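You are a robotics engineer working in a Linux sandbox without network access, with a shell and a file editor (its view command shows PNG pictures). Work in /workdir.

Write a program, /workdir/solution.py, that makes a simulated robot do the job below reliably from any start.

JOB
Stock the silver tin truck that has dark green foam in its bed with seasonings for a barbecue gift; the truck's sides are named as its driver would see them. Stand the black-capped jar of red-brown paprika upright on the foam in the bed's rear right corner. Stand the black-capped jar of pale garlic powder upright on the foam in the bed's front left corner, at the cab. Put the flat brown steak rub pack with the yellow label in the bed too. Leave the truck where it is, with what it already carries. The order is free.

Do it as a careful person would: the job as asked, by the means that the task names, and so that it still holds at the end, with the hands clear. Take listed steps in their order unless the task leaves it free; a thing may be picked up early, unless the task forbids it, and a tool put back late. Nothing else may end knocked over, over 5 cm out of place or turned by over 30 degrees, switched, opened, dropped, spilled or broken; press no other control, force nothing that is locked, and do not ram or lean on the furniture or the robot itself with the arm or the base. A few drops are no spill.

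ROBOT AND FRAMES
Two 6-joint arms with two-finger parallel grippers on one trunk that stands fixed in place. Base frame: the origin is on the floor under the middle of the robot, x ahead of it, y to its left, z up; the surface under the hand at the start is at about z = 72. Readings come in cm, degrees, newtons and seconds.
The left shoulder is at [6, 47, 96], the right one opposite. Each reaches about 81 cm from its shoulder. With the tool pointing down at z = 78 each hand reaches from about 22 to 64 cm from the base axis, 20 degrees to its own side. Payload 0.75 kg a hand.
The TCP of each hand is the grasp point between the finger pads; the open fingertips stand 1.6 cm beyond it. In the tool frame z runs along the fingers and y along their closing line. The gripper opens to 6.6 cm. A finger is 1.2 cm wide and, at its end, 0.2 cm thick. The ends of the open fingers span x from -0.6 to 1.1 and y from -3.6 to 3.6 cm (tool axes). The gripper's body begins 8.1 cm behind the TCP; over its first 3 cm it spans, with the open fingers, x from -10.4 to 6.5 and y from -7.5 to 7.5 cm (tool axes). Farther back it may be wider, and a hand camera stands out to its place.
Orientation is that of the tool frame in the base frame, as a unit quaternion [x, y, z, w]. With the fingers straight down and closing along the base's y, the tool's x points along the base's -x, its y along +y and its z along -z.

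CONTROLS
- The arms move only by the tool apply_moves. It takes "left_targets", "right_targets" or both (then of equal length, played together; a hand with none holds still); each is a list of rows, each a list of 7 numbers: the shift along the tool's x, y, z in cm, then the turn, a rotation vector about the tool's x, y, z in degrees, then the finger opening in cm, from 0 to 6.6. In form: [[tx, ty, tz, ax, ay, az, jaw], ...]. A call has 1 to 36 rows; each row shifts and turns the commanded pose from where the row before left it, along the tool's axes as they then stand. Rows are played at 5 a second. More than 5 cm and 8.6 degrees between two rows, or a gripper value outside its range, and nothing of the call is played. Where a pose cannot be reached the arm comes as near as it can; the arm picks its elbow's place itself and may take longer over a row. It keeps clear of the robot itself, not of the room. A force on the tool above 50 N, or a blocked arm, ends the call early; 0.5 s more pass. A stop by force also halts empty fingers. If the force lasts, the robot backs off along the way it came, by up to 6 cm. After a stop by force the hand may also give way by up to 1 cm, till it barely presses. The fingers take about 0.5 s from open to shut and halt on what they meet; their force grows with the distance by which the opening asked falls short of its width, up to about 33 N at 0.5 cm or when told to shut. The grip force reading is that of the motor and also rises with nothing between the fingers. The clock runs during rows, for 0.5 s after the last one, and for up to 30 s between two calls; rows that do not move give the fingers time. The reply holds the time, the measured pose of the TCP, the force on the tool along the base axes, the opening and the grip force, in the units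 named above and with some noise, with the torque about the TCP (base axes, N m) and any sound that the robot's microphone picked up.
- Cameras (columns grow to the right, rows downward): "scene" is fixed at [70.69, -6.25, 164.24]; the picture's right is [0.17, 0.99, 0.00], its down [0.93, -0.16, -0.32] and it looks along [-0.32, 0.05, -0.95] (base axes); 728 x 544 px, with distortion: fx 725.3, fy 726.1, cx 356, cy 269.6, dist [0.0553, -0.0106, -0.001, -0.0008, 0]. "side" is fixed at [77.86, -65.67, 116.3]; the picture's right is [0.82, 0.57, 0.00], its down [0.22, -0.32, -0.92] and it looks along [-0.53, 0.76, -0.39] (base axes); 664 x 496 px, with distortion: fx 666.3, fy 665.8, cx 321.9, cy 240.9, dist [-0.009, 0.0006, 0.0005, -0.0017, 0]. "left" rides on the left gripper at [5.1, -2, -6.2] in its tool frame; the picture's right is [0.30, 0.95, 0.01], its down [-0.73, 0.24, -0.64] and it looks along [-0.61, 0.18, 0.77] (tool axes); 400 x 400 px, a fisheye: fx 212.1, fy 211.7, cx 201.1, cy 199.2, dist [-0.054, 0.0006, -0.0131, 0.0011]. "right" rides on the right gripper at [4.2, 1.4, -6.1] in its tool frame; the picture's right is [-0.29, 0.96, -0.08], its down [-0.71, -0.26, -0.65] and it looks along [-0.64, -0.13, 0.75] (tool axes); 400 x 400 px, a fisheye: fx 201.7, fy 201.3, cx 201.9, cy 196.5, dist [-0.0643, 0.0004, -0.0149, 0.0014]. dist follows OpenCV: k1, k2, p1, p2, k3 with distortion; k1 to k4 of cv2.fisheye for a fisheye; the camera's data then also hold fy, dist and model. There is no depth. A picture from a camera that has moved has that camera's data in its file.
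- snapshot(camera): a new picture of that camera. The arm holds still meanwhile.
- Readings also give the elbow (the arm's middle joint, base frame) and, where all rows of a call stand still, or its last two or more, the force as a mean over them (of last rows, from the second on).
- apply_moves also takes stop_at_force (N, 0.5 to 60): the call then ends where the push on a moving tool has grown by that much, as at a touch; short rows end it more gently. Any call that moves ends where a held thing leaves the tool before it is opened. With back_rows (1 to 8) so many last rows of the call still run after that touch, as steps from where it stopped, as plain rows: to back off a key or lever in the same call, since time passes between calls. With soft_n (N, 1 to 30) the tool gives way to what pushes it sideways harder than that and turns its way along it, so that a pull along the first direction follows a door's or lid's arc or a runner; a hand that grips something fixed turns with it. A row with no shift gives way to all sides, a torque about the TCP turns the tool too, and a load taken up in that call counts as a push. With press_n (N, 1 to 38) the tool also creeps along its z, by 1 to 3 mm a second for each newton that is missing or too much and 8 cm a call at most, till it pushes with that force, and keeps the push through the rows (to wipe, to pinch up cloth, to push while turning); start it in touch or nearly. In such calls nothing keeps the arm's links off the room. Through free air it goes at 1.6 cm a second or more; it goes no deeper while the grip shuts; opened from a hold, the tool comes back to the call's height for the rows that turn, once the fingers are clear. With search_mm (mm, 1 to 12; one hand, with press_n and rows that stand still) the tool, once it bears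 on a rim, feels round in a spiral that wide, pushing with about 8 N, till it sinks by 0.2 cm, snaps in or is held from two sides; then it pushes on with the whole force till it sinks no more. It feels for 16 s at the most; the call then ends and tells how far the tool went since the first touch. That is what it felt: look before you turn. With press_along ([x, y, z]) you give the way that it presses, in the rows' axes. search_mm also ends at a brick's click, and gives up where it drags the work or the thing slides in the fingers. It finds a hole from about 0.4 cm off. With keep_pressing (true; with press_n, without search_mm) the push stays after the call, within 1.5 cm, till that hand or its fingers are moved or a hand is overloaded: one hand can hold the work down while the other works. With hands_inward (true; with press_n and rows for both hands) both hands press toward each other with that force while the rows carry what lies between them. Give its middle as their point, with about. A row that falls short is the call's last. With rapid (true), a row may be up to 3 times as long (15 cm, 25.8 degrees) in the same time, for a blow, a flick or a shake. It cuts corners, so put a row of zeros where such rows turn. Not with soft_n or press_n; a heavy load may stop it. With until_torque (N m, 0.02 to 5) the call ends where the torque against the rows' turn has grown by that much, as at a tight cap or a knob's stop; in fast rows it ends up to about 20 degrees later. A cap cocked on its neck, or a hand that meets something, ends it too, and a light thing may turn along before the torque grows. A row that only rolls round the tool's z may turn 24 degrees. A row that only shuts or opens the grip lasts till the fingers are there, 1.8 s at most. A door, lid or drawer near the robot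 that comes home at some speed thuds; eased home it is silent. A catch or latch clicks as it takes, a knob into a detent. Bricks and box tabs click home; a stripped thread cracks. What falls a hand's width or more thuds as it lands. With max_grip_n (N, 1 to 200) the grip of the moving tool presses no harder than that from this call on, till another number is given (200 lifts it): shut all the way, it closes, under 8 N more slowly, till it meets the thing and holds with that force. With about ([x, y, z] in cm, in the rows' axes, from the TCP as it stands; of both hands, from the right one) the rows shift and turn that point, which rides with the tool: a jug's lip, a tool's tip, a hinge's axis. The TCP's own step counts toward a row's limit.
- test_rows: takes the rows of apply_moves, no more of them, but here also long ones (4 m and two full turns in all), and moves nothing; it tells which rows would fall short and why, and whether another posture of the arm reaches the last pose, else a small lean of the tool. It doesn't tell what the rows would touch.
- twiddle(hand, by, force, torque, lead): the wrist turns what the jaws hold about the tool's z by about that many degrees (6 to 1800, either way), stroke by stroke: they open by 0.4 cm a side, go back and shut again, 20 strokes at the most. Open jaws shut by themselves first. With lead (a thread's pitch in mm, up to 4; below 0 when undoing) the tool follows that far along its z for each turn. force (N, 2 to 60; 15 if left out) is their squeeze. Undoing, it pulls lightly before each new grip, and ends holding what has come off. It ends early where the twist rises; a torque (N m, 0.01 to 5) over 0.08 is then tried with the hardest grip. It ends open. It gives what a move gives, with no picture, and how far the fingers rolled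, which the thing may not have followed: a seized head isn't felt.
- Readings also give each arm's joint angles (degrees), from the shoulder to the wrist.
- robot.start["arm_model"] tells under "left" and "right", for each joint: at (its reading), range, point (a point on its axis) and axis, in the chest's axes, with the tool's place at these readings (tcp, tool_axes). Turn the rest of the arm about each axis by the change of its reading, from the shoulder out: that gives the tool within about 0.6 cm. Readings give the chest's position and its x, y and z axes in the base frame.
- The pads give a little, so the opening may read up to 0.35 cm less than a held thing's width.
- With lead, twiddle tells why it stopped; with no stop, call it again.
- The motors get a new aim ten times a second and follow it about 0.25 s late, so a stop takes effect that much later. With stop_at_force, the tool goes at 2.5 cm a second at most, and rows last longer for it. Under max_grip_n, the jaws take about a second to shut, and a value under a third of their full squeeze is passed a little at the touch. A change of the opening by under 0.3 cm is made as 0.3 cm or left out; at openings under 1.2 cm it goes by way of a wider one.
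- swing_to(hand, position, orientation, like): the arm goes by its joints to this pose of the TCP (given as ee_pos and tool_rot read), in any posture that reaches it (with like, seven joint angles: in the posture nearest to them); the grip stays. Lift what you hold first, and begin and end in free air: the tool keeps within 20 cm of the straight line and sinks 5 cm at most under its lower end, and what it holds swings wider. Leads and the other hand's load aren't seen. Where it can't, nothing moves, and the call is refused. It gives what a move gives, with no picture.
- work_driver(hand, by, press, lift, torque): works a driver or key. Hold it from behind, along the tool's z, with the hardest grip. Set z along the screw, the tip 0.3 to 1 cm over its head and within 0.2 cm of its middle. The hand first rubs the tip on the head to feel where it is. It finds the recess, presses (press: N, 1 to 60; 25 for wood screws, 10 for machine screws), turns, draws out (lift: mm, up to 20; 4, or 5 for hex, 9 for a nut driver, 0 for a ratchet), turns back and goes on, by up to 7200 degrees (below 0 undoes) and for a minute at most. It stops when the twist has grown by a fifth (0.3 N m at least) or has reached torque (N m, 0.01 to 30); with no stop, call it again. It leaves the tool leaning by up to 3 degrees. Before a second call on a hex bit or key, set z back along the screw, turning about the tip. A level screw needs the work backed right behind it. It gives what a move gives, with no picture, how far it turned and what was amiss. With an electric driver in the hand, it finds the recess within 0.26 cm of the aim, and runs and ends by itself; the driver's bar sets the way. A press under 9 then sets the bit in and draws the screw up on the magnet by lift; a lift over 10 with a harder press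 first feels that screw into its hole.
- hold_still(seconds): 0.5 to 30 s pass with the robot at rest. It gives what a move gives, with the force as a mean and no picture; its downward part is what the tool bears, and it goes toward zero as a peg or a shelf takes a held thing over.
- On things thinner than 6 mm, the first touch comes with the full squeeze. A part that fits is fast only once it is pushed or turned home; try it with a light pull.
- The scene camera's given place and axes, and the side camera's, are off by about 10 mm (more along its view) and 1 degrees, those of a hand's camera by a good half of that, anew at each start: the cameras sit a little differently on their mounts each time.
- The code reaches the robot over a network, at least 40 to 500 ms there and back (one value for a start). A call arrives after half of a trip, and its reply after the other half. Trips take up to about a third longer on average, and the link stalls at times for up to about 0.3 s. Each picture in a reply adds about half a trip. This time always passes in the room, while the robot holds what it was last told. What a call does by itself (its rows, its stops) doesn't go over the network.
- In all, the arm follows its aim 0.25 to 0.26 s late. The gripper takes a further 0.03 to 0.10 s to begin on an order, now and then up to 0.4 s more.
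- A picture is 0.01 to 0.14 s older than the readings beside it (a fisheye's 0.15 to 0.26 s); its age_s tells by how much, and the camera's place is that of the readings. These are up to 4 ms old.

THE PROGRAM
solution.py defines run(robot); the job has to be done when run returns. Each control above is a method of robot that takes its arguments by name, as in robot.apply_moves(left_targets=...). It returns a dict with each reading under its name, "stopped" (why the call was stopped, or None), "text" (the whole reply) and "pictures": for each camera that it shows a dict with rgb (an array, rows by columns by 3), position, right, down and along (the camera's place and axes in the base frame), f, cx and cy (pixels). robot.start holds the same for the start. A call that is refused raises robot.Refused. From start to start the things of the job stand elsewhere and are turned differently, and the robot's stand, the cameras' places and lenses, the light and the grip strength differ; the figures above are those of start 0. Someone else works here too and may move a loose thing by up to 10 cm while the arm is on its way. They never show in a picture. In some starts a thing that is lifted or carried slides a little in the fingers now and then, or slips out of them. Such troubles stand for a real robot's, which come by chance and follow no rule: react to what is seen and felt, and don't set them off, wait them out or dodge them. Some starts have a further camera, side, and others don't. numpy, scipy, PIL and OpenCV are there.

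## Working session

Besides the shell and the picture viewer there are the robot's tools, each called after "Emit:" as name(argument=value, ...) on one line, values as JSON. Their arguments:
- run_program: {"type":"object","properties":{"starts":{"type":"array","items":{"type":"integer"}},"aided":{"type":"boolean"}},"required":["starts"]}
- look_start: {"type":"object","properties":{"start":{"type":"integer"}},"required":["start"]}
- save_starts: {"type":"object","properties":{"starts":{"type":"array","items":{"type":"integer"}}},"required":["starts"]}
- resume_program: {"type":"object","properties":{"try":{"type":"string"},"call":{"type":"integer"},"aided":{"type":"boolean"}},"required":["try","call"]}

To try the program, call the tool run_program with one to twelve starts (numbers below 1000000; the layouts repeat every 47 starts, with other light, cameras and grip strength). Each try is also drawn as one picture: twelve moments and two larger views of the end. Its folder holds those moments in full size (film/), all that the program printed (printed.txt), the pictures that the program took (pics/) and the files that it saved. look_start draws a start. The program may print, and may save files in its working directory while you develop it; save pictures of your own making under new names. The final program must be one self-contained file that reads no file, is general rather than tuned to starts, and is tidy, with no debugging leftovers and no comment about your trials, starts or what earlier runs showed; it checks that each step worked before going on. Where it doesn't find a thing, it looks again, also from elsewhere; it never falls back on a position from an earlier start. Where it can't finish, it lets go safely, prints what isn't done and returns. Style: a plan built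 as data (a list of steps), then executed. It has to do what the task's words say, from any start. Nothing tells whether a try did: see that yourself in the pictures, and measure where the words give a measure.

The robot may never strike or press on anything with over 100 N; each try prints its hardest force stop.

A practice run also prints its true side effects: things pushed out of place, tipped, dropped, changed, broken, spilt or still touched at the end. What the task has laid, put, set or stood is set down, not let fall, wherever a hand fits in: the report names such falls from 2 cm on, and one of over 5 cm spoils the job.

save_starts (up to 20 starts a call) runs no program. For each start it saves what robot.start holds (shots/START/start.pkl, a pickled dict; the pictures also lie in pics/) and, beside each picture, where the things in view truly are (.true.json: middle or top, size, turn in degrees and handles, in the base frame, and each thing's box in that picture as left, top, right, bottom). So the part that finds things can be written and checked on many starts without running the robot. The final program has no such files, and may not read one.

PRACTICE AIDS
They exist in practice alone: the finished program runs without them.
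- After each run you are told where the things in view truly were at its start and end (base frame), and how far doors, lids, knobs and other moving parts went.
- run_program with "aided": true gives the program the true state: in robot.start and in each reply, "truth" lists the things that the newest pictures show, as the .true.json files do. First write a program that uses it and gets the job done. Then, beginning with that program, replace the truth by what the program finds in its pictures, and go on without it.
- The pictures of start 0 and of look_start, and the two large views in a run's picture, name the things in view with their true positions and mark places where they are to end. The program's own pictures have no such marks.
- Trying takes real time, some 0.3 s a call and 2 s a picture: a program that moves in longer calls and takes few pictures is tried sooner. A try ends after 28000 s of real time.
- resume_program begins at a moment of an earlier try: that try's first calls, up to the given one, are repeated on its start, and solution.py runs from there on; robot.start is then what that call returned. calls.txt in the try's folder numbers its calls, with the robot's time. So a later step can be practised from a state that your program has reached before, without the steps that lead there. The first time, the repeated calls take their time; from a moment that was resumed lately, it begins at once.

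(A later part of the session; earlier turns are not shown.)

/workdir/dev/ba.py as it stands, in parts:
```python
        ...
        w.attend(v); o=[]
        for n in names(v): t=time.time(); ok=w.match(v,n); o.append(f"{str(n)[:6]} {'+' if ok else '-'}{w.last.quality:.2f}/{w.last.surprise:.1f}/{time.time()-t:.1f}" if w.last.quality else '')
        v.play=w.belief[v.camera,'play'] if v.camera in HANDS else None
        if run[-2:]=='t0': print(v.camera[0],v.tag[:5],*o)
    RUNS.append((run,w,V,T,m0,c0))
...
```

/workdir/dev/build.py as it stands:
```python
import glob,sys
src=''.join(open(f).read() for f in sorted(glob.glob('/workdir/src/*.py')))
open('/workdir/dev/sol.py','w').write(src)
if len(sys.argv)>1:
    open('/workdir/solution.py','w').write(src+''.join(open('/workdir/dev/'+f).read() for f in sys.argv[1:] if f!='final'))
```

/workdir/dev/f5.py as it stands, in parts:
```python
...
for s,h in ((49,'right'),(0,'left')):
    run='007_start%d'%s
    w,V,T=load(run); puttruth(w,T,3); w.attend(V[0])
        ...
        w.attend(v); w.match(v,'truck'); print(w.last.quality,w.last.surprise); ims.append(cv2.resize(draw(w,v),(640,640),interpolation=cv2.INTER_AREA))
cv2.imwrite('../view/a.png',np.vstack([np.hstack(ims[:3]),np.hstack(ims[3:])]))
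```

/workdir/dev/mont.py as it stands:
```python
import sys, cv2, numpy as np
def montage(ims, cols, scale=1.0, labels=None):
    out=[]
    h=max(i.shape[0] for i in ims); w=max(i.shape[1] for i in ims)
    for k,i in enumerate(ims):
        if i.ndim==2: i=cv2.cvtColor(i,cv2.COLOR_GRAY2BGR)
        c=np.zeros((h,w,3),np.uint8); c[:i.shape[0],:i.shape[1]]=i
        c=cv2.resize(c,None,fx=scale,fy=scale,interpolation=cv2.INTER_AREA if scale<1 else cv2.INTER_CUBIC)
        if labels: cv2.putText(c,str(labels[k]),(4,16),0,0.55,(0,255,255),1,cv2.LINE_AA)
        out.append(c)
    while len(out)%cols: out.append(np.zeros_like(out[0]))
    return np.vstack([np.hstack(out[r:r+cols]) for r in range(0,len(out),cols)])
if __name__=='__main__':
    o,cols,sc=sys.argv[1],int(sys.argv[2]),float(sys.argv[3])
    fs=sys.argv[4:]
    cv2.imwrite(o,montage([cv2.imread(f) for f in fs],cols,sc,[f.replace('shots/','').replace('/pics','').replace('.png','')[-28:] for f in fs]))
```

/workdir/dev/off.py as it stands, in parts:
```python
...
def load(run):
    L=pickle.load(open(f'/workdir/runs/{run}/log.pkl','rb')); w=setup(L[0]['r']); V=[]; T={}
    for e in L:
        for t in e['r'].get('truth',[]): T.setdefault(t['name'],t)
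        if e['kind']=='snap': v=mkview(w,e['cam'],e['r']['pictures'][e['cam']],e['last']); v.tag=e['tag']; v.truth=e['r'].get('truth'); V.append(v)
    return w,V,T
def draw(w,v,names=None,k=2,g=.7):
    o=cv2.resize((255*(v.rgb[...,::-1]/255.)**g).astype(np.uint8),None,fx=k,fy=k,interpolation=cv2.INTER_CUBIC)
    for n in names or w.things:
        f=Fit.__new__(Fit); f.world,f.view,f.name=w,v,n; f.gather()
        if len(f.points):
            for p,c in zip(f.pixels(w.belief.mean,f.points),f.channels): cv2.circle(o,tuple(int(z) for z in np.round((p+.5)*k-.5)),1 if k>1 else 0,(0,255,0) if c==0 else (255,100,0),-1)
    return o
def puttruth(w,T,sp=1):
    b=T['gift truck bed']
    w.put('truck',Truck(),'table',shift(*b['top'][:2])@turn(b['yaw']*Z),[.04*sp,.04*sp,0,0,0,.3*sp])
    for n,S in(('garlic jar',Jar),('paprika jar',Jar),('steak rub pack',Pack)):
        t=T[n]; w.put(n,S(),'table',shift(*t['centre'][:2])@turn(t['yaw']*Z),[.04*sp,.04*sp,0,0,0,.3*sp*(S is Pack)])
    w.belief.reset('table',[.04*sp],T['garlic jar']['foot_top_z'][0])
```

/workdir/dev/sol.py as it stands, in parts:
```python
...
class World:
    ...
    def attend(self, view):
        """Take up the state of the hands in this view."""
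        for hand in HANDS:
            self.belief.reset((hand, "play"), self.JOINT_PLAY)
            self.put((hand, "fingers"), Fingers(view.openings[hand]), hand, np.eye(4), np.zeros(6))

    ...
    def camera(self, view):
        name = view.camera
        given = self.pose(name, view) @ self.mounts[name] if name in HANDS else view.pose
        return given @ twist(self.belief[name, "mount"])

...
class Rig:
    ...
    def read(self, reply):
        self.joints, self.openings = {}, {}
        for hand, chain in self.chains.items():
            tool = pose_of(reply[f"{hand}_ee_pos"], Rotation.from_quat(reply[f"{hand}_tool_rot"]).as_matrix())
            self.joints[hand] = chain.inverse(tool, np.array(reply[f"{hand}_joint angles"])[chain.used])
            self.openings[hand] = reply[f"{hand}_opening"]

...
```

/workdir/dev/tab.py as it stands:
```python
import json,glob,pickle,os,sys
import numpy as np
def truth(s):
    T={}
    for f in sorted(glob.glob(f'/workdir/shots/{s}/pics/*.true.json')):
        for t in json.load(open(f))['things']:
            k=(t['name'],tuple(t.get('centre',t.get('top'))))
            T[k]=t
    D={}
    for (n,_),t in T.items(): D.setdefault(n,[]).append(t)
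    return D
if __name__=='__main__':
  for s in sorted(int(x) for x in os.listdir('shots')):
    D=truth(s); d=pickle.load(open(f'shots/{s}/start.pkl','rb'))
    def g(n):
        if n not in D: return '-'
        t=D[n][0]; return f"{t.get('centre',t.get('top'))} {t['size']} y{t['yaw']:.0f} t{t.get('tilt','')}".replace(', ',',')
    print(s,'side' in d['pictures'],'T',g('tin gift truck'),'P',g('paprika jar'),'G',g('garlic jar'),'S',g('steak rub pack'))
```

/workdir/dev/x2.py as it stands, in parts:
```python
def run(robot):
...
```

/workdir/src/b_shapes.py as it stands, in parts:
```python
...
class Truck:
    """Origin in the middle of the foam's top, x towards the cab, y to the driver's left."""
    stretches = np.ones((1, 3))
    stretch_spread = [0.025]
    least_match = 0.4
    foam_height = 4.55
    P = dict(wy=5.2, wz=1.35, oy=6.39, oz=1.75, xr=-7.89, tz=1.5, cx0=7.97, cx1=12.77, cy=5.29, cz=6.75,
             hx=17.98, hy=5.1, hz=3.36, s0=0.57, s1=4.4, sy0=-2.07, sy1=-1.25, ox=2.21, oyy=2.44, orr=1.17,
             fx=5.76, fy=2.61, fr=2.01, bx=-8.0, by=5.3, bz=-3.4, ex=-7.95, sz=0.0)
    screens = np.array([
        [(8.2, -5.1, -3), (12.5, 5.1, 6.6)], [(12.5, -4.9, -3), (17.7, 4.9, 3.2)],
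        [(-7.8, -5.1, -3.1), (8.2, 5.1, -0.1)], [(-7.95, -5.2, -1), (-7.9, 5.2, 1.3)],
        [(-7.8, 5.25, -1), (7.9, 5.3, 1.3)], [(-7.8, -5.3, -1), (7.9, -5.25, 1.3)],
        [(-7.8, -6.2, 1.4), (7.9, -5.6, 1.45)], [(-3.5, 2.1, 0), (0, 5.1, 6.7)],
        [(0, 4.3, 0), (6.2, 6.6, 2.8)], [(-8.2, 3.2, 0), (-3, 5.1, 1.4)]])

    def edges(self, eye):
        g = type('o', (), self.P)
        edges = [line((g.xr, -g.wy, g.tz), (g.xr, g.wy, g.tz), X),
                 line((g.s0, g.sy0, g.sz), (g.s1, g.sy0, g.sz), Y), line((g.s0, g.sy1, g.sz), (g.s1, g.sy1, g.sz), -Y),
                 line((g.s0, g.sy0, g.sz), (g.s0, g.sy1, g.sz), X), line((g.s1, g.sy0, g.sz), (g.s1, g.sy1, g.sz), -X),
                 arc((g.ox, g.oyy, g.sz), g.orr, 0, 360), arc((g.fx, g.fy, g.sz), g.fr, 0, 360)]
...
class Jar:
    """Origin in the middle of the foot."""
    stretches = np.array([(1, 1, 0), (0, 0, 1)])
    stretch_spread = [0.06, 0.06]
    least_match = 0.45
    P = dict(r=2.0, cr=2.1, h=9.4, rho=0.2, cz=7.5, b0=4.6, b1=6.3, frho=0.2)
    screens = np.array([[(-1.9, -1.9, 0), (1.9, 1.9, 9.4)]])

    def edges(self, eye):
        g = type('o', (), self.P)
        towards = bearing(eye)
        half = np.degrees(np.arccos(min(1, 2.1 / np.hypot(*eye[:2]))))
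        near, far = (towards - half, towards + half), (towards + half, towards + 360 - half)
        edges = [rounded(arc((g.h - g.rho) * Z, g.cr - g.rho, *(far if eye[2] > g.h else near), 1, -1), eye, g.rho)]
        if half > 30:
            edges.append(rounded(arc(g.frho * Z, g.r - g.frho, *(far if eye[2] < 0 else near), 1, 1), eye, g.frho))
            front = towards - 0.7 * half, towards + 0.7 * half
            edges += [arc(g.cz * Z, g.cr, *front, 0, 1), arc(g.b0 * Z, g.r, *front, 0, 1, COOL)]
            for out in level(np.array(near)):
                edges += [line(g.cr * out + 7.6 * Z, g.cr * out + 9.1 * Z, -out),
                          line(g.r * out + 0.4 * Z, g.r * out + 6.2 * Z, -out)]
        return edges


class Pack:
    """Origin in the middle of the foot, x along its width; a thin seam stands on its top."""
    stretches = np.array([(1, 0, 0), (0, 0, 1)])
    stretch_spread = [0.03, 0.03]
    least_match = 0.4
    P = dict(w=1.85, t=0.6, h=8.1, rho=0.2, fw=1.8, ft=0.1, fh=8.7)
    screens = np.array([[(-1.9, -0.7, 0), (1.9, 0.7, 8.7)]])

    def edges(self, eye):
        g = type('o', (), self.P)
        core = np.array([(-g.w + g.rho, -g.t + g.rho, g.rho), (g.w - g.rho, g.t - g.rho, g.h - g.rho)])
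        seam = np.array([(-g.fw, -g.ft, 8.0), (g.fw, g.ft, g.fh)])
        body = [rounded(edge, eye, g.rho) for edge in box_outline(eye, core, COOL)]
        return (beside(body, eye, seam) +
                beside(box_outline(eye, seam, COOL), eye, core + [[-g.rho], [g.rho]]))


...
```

View /workdir/view/a.png

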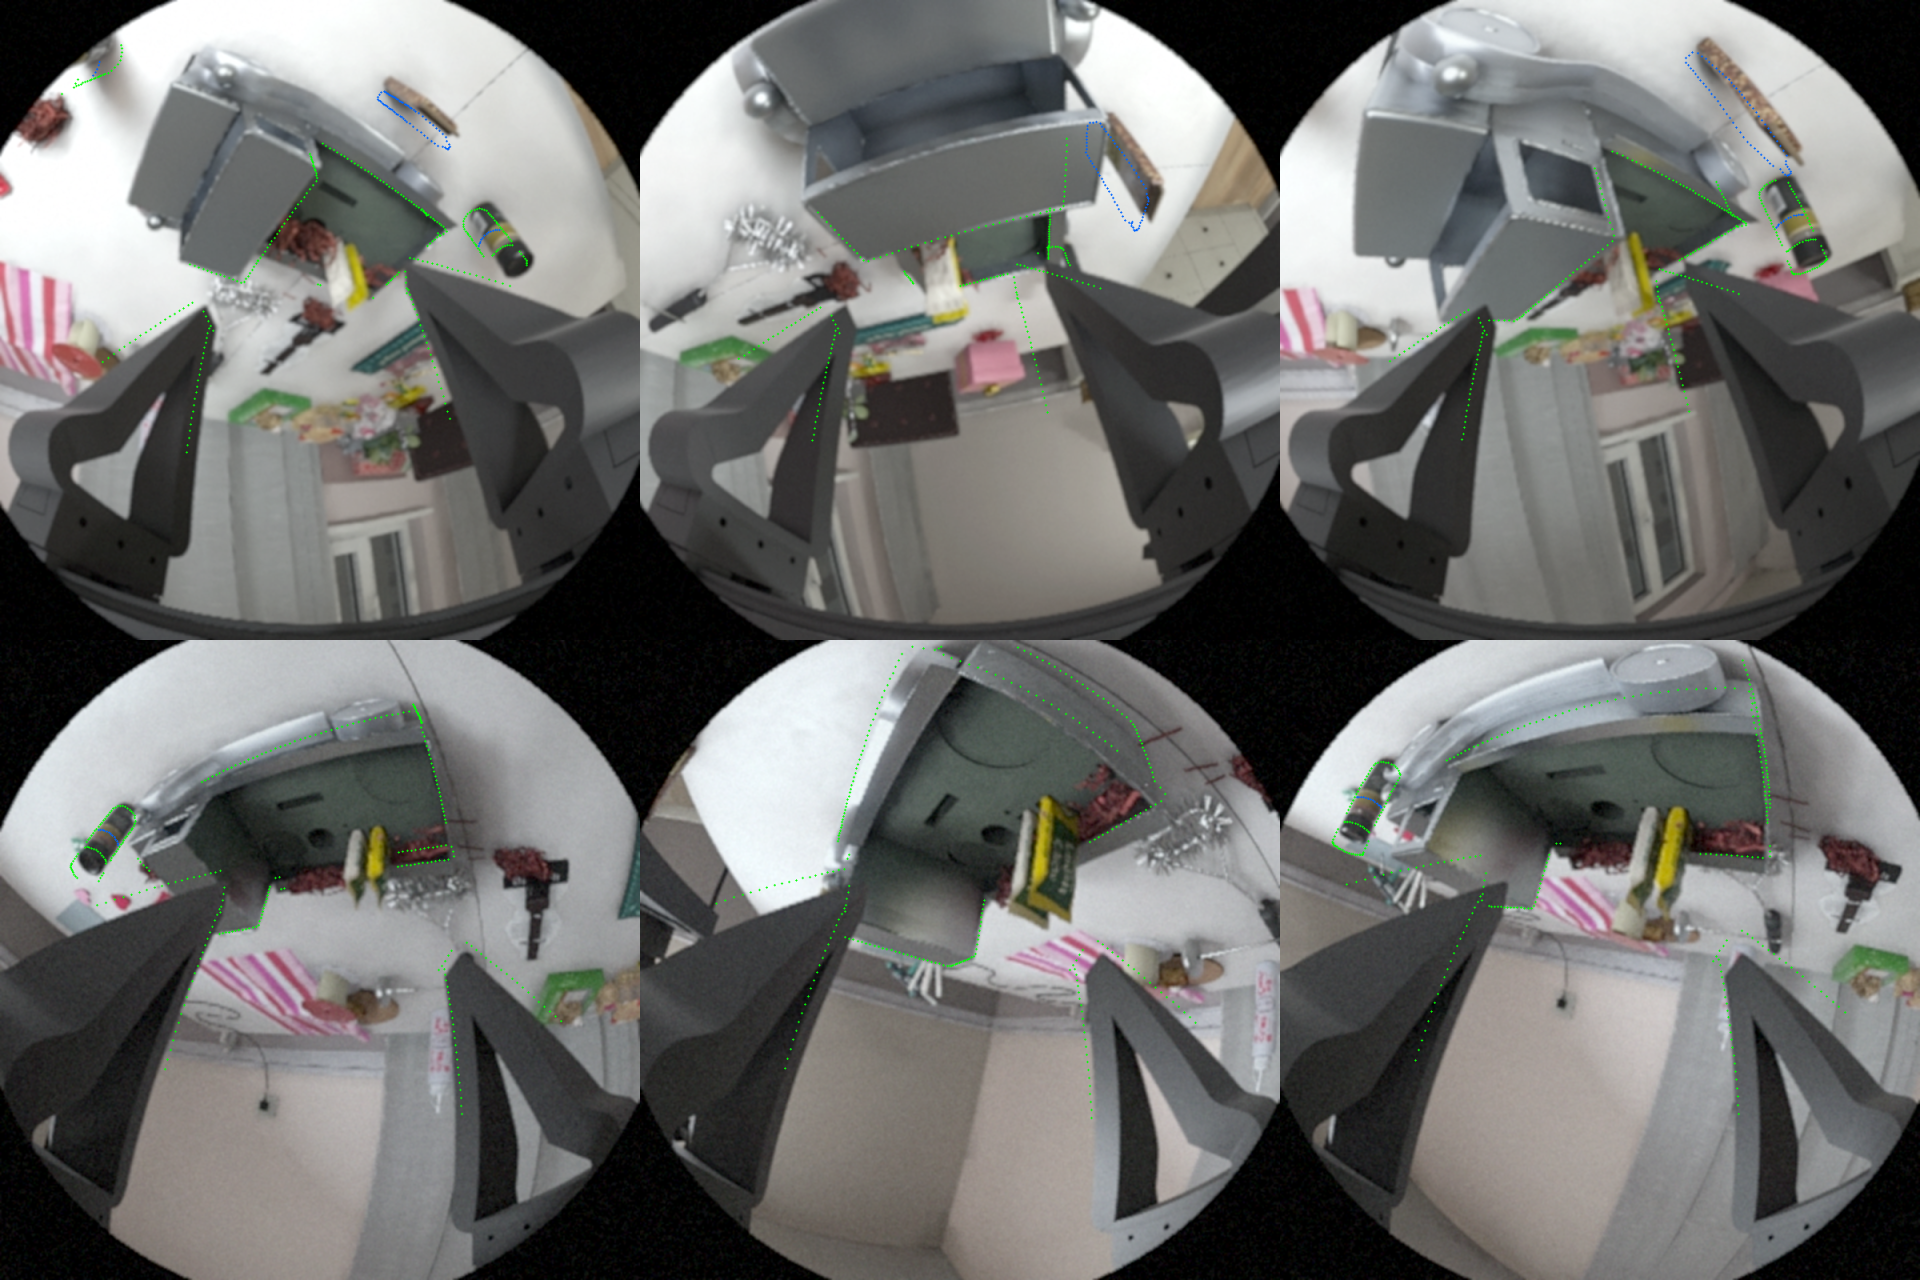

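```bash
cd /workdir && python3 - <<'E'
import re
s=open('src/b_shapes.py').read()
s=s.replace("[(8.2, -5.1, -3), (12.5, 5.1, 6.6)], [(12.5, -4.9, -3), (17.7, 4.9, 3.2)],","[(8.3, -5.0, -3), (12.4, 5.0, 6.4)], [(12.4, -4.9, -3), (17.7, 4.9, 2.6)],")
s=s.replace("[(-7.8, -5.1, -3.1), (8.2, 5.1, -0.1)], [(-7.95, -5.2, -1), (-7.9, 5.2, 1.3)],","[(-7.8, -5.1, -3.5), (8.3, 5.1, -0.3)], [(-7.95, -5.1, -1), (-7.9, 5.1, 1.1)],")
s=s.replace("[(-7.8, 5.25, -1), (7.9, 5.3, 1.3)], [(-7.8, -5.3, -1), (7.9, -5.25, 1.3)],","[(-7.8, 5.25, -1), (7.9, 5.3, 1.1)], [(-7.8, -5.3, -1), (7.9, -5.25, 1.1)],")
s=s.replace("[(-7.8, -6.2, 1.4), (7.9, -5.6, 1.45)]","[(-7.8, -6.2, 1.3), (7.9, -5.8, 1.35)]")
s=s.replace("hx=17.98, hy=5.1, hz=3.36","hx=18.2, hy=5.3, hz=3.0").replace("bz=-3.4","bz=-4.1")
s=s.replace("P = dict(r=2.0, cr=2.1, h=9.4, rho=0.2, cz=7.5, b0=4.6, b1=6.3, frho=0.2)","P = dict(r=1.96, cr=2.03, h=9.1, rho=0.0, cz=7.25, b0=4.5, frho=0.3)")
s=s.replace("P = dict(w=1.85, t=0.6, h=8.1, rho=0.2, fw=1.8, ft=0.1, fh=8.7)","P = dict(w=1.75, t=0.52, h=7.8, rho=0.1, fw=1.75, ft=0.15, fh=8.5)")
open('src/b_shapes.py','w').write(s)
s=open('dev/ba.py').read()
s=s.replace("""o.append(f"{str(n)[:6]} {'+' if ok else '-'}{w.last.quality:.2f}/{w.last.surprise:.1f}/{time.time()-t:.1f}" if w.last.quality else '')""","""o.append(f"{'' if ok else '!'}{str(n)[0].upper().replace('(','F')}{100*w.last.quality:.0f}" if w.last.quality else '')""")
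s=s.replace("if run[-2:]=='t0': print(v.camera[0],v.tag[:5],*o)","print(v.camera[0]+''.join(o),end=' ' if v.i<len(V)-1 else '\\n')")
open('dev/ba.py','w').write(s)
E
cd dev; rm -f *.st shape.pkl; python3 build.py;  OMP_NUM_THREADS=1 python3 ba.py 6 1 2>&1 | grep -v '^   [gps]'
```

```text
sT79G72P79S65 sT82G84P79S46 lT55G82S48 rT68!P99 lF64!T24!P93 l!T74 l!T27!P79 l!T28 l!F41!T26!P90 rT65G72 r rT69G73 r!F41T79 rT76G95 l!T35!G13 lT48G63!P18 lF62T44!G33!P38 rT70G100P74 rP77 rP62 r!F22T67G78S49 rT66S78 rT56S67
sT73G84P81S58 sT59G63P69S43 lT76G88 rP84 lF55T78G78P100S73 lT85S92 lT69P70S70 lT74G86S70 l!F49T80P93S61 rT69G92S55 rT69G52S57 rT62G83S64 r!F44T69G78P89S66 rT66G85P66S47 lT75G98S98 lT74G82P64 lF64T77G75P76 rT56G68P74 rP55 rP49 r!F30T61G70S51 rT64G78P66S90 rT68G80S80
sT66G78P79S66 sT45!G26!P18!S14 lT64G86 rP100 lF59!T87G51P100S88 l!T75 lT73P82 l!T78!G60 l!F52!T78P93 rT81G58 r rT74G59 rF63T82 rT61 l!T65!G61 lT65G64P67 lF60T63G71P70S50 rT75P93S83 rP86!S15 rP79 rF56T60G73P95S66 rP99S79 rP98S63
sT76G70P59S58 sT73G90P75S97 lT65G93!P7 rT53!P19!S3 lF57T88S93 lT82P90S94 lT67P62 lT77 l!F48T75P79 rT47!G8 r!T44!G74 r!T37!G34 r!F48!T31 rT51!G10!P29 lG91 lT53G95 lF63T57G91 rT47!G6!P12!S29 r!T28!P9 r!P20 r!F6!G18!P16!S8 rT43!P26!S19 r!T37!P64!S13
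sT74G62P62S70 sT71G67P62S67 lT70G80!P10 rP76 l!F50T82G54S66 lT85S98 lT79P71 lT88G67 l!F41T80P64 rT70G59P85 rT56G81 rT61G69 rF55T82P61 rT78P76!S2 lT69G67 lT79G95P76 l!F52T84G80P68 rT57G74!P17S51 r!P38 r!P36 rF56T49G63!P44S51 r!P32S59 r!P31!S31
sT73G80P92S72 sT92G99P68S99 lT64G85P100 rP77S73 lF69T86 lT79P87S43 lT75S84 lT79 lF55T85S69 rT69G84 rT90G96 rT57G88 rF75T77 rT67G100 lG82 lT72G68P65S57 lF77T66G54P69S55 rT54G85P75S57 rP83S43 rP56S55 rF75T63G82P73S76 rP90S78 rP79S59
sT71G69P56S52 sT77G68P82S80 lT70G81 rP81 lF72T74!S24 lT78P67 lT81P86S66 lT72 l!F48T89S66 rT72 rT60 rT75!G41 rF60T77 rT79 lT59G62 lT66G66P75!S30 l!F37T60G63P76!S16 rT66P73 rP60 r!P42 r!F47T62G65!P31S82 rP96S70 rS48
0 0.251 {'Truck': 0.52, 'Jar': 0.51, 'Pack': 0.51, 'Fingers': 0.34}
1 0.115 {'Truck': 0.59, 'Jar': 0.59, 'Pack': 0.56, 'Fingers': 0.44}
2 0.062 {'Truck': 0.6, 'Jar': 0.61, 'Pack': 0.57, 'Fingers': 0.49}
3 0.036 {'Truck': 0.6, 'Jar': 0.61, 'Pack': 0.57, 'Fingers': 0.53}
4 0.028 {'Truck': 0.6, 'Jar': 0.61, 'Pack': 0.57, 'Fingers': 0.54}
5 0.025 {'Truck': 0.6, 'Jar': 0.62, 'Pack': 0.58, 'Fingers': 0.55}
{'wy': 5.28, 'wz': 1.21, 'oy': 6.47, 'oz': 1.63, 'xr': -8.03, 'tz': 1.27, 'cx0': 8.05, 'cx1': 12.89, 'cy': 5.35, 'cz': 6.7, 'hx': 18.2, 'hy': 5.3, 'hz': 3.0, 's0': 0.57, 's1': 4.44, 'sy0': -2.11, 'sy1': -1.28, 'ox': 2.22, 'oyy': 2.46, 'orr': 1.17, 'fx': 5.84, 'fy': 2.67, 'fr': 2.07, 'bx': -8.17, 'by': 5.39, 'bz': -4.45, 'ex': -8.13, 'sz': -0.16}
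{'r': 1.9, 'cr': 1.95, 'h': 8.93, 'rho': -0.11, 'cz': 7.15, 'b0': 4.43, 'frho': 0.34}
{'w': 1.75, 't': 0.51, 'h': 7.77, 'rho': 0.1, 'fw': 1.76, 'ft': 0.17, 'fh': 8.46}
{'ix': -1.06, 'iy': 0.0, 'i0': -0.14, 'o0x': 0.93, 'o0y': 0.07, 'ox': 1.66, 'oy': 1.57, 'tz': 1.6}
007_start0 table [71.99] 72.0 foam 76.56 76.6 [15.6, 10.1] [0.4] [-0.01  0.04  0.    0.    0.   -0.41]
   left [-0.54 -1.21  0.99  0.32 -1.28  0.11] [-0.11 -0.46  0.37 -1.24 -0.05 -1.04] play [0.02 0.02 0.01 0.09 0.07 0.05]
   right [ 0.62 -0.3   0.39 -1.24 -1.01 -0.46] [-0.18  0.15  0.48 -0.66  0.27 -0.1 ] play [0.02 0.02 0.01 0.04 0.08 0.09]
007_start49 table [70.52] 70.5 foam 74.95 74.9 [15.1, 9.8] [-2.7] [-0.    0.01  0.    0.    0.   -0.31]
   left [-0.5  -0.19  0.14  1.83 -0.31  1.82] [-0.09  0.57 -0.93 -0.02 -0.84 -0.15] play [0.03 0.01 0.01 0.06 0.04 0.05]
   right [-0.15  0.23 -0.17  0.33  0.14  1.49] [-0.15  0.37 -0.91 -0.   -0.    0.57] play [0.02 0.01 0.01 0.06 0.03 0.06]
007_start6 table [73.92] 73.9 foam 78.54 78.5 [15.8, 10.2] [1.6] [ 0.06 -0.04  0.    0.    0.   -0.37]
   left [-0.68 -1.14  1.5   3.54 -2.64  6.59] [ 0.03 -0.08  0.26 -0.14  0.42 -0.22] play [0.04 0.05 0.03 0.19 0.13 0.12]
   right [ 0.81  0.83 -0.98 -3.33  1.77  1.88] [ 0.55 -0.27  0.77  0.34 -0.04  0.2 ] play [0.01 0.02 0.02 0.03 0.09 0.06]
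007_start56 table [71.99] 72.0 foam 76.54 76.6 [15.5, 10.0] [-0.] [ 0.04 -0.03  0.    0.    0.   -0.57]
   left [ 0.28  0.46 -0.47 -1.61  1.21 -2.28] [-0.76 -0.08 -0.64  0.58  0.5  -0.14] play [0.01 0.04 0.02 0.08 0.1  0.08]
   right [ 1.95  0.19  2.23 -2.85 -5.47  3.02] [-0.64  0.32 -0.44  0.38 -0.8  -0.67] play [0.02 0.01 0.01 0.14 0.04 0.16]
007_start12 table [72.91] 72.9 foam 77.52 77.5 [15.7, 10.1] [1.2] [-0.07  0.04  0.    0.    0.   -0.09]
   left [-1.77  0.58 -0.93  3.47  2.67 -3.48] [-0.04 -0.02  0.37  0.15 -0.1   0.19] play [0.02 0.03 0.04 0.05 0.13 0.08]
   right [-0.16 -0.3   0.11  1.1  -0.37  1.64] [-0.44  0.71 -0.48 -0.77 -0.45 -0.23] play [0.01 0.02 0.01 0.03 0.05 0.05]
007_start16 table [71.34] 71.3 foam 75.88 75.9 [15.5, 10.0] [-0.3] [-0.    0.03  0.    0.    0.   -0.06]
   left [-0.27  0.61 -0.91 -0.13  1.94 -4.3 ] [ 0.49  0.55  0.38  0.07 -0.33  0.09] play [0.03 0.02 0.01 0.09 0.07 0.05]
   right [-1.46  0.24 -0.54  3.42  1.46 -2.65] [-0.54  0.6   0.58 -0.14 -0.08  0.18] play [0.02 0.02 0.01 0.05 0.03 0.03]
007_start32 table [72.74] 72.7 foam 77.31 77.3 [15.6, 10.1] [0.4] [-0.02  0.03  0.    0.    0.   -0.14]
   left [ 0.42 -0.63  1.39  0.56 -2.87  3.93] [ 0.06  0.18  0.8  -0.72  0.22 -0.27] play [0.03 0.02 0.03 0.09 0.14 0.11]
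   right [ 1.14  0.32 -0.18 -2.8  -0.51 -2.22] [ 0.69  0.16  0.06 -0.17 -0.11 -0.08] play [0.02 0.02 0.01 0.05 0.04 0.04]
```

```bash
cd /workdir/dev && cat > f6.py <<'E'
from off import *
for S,P in zip([Truck,Jar,Pack,Fingers],pickle.load(open('shape.pkl','rb'))): S.P.update(P)
ims=[]
for s,h in ((16,'left'),(16,'right'),(49,'left'),(32,'right')):
    run='007_start%d'%s
    w,V,T=load(run); puttruth(w,T); w.attend(V[0]); w.belief.mean,_=pickle.load(open(run+'.st','rb'))
    v=[v for v in V if v.camera==h and v.tag=='truck'][0]; w.attend(v)
    ims.append(draw(w,v,[(h,'fingers')],k=3,g=.5)[440:960,120:1080])
cv2.imwrite('../view/a.png',montage(ims,2))
E
OMP_NUM_THREADS=1 python3 f6.py
```

```text
(no output)
```

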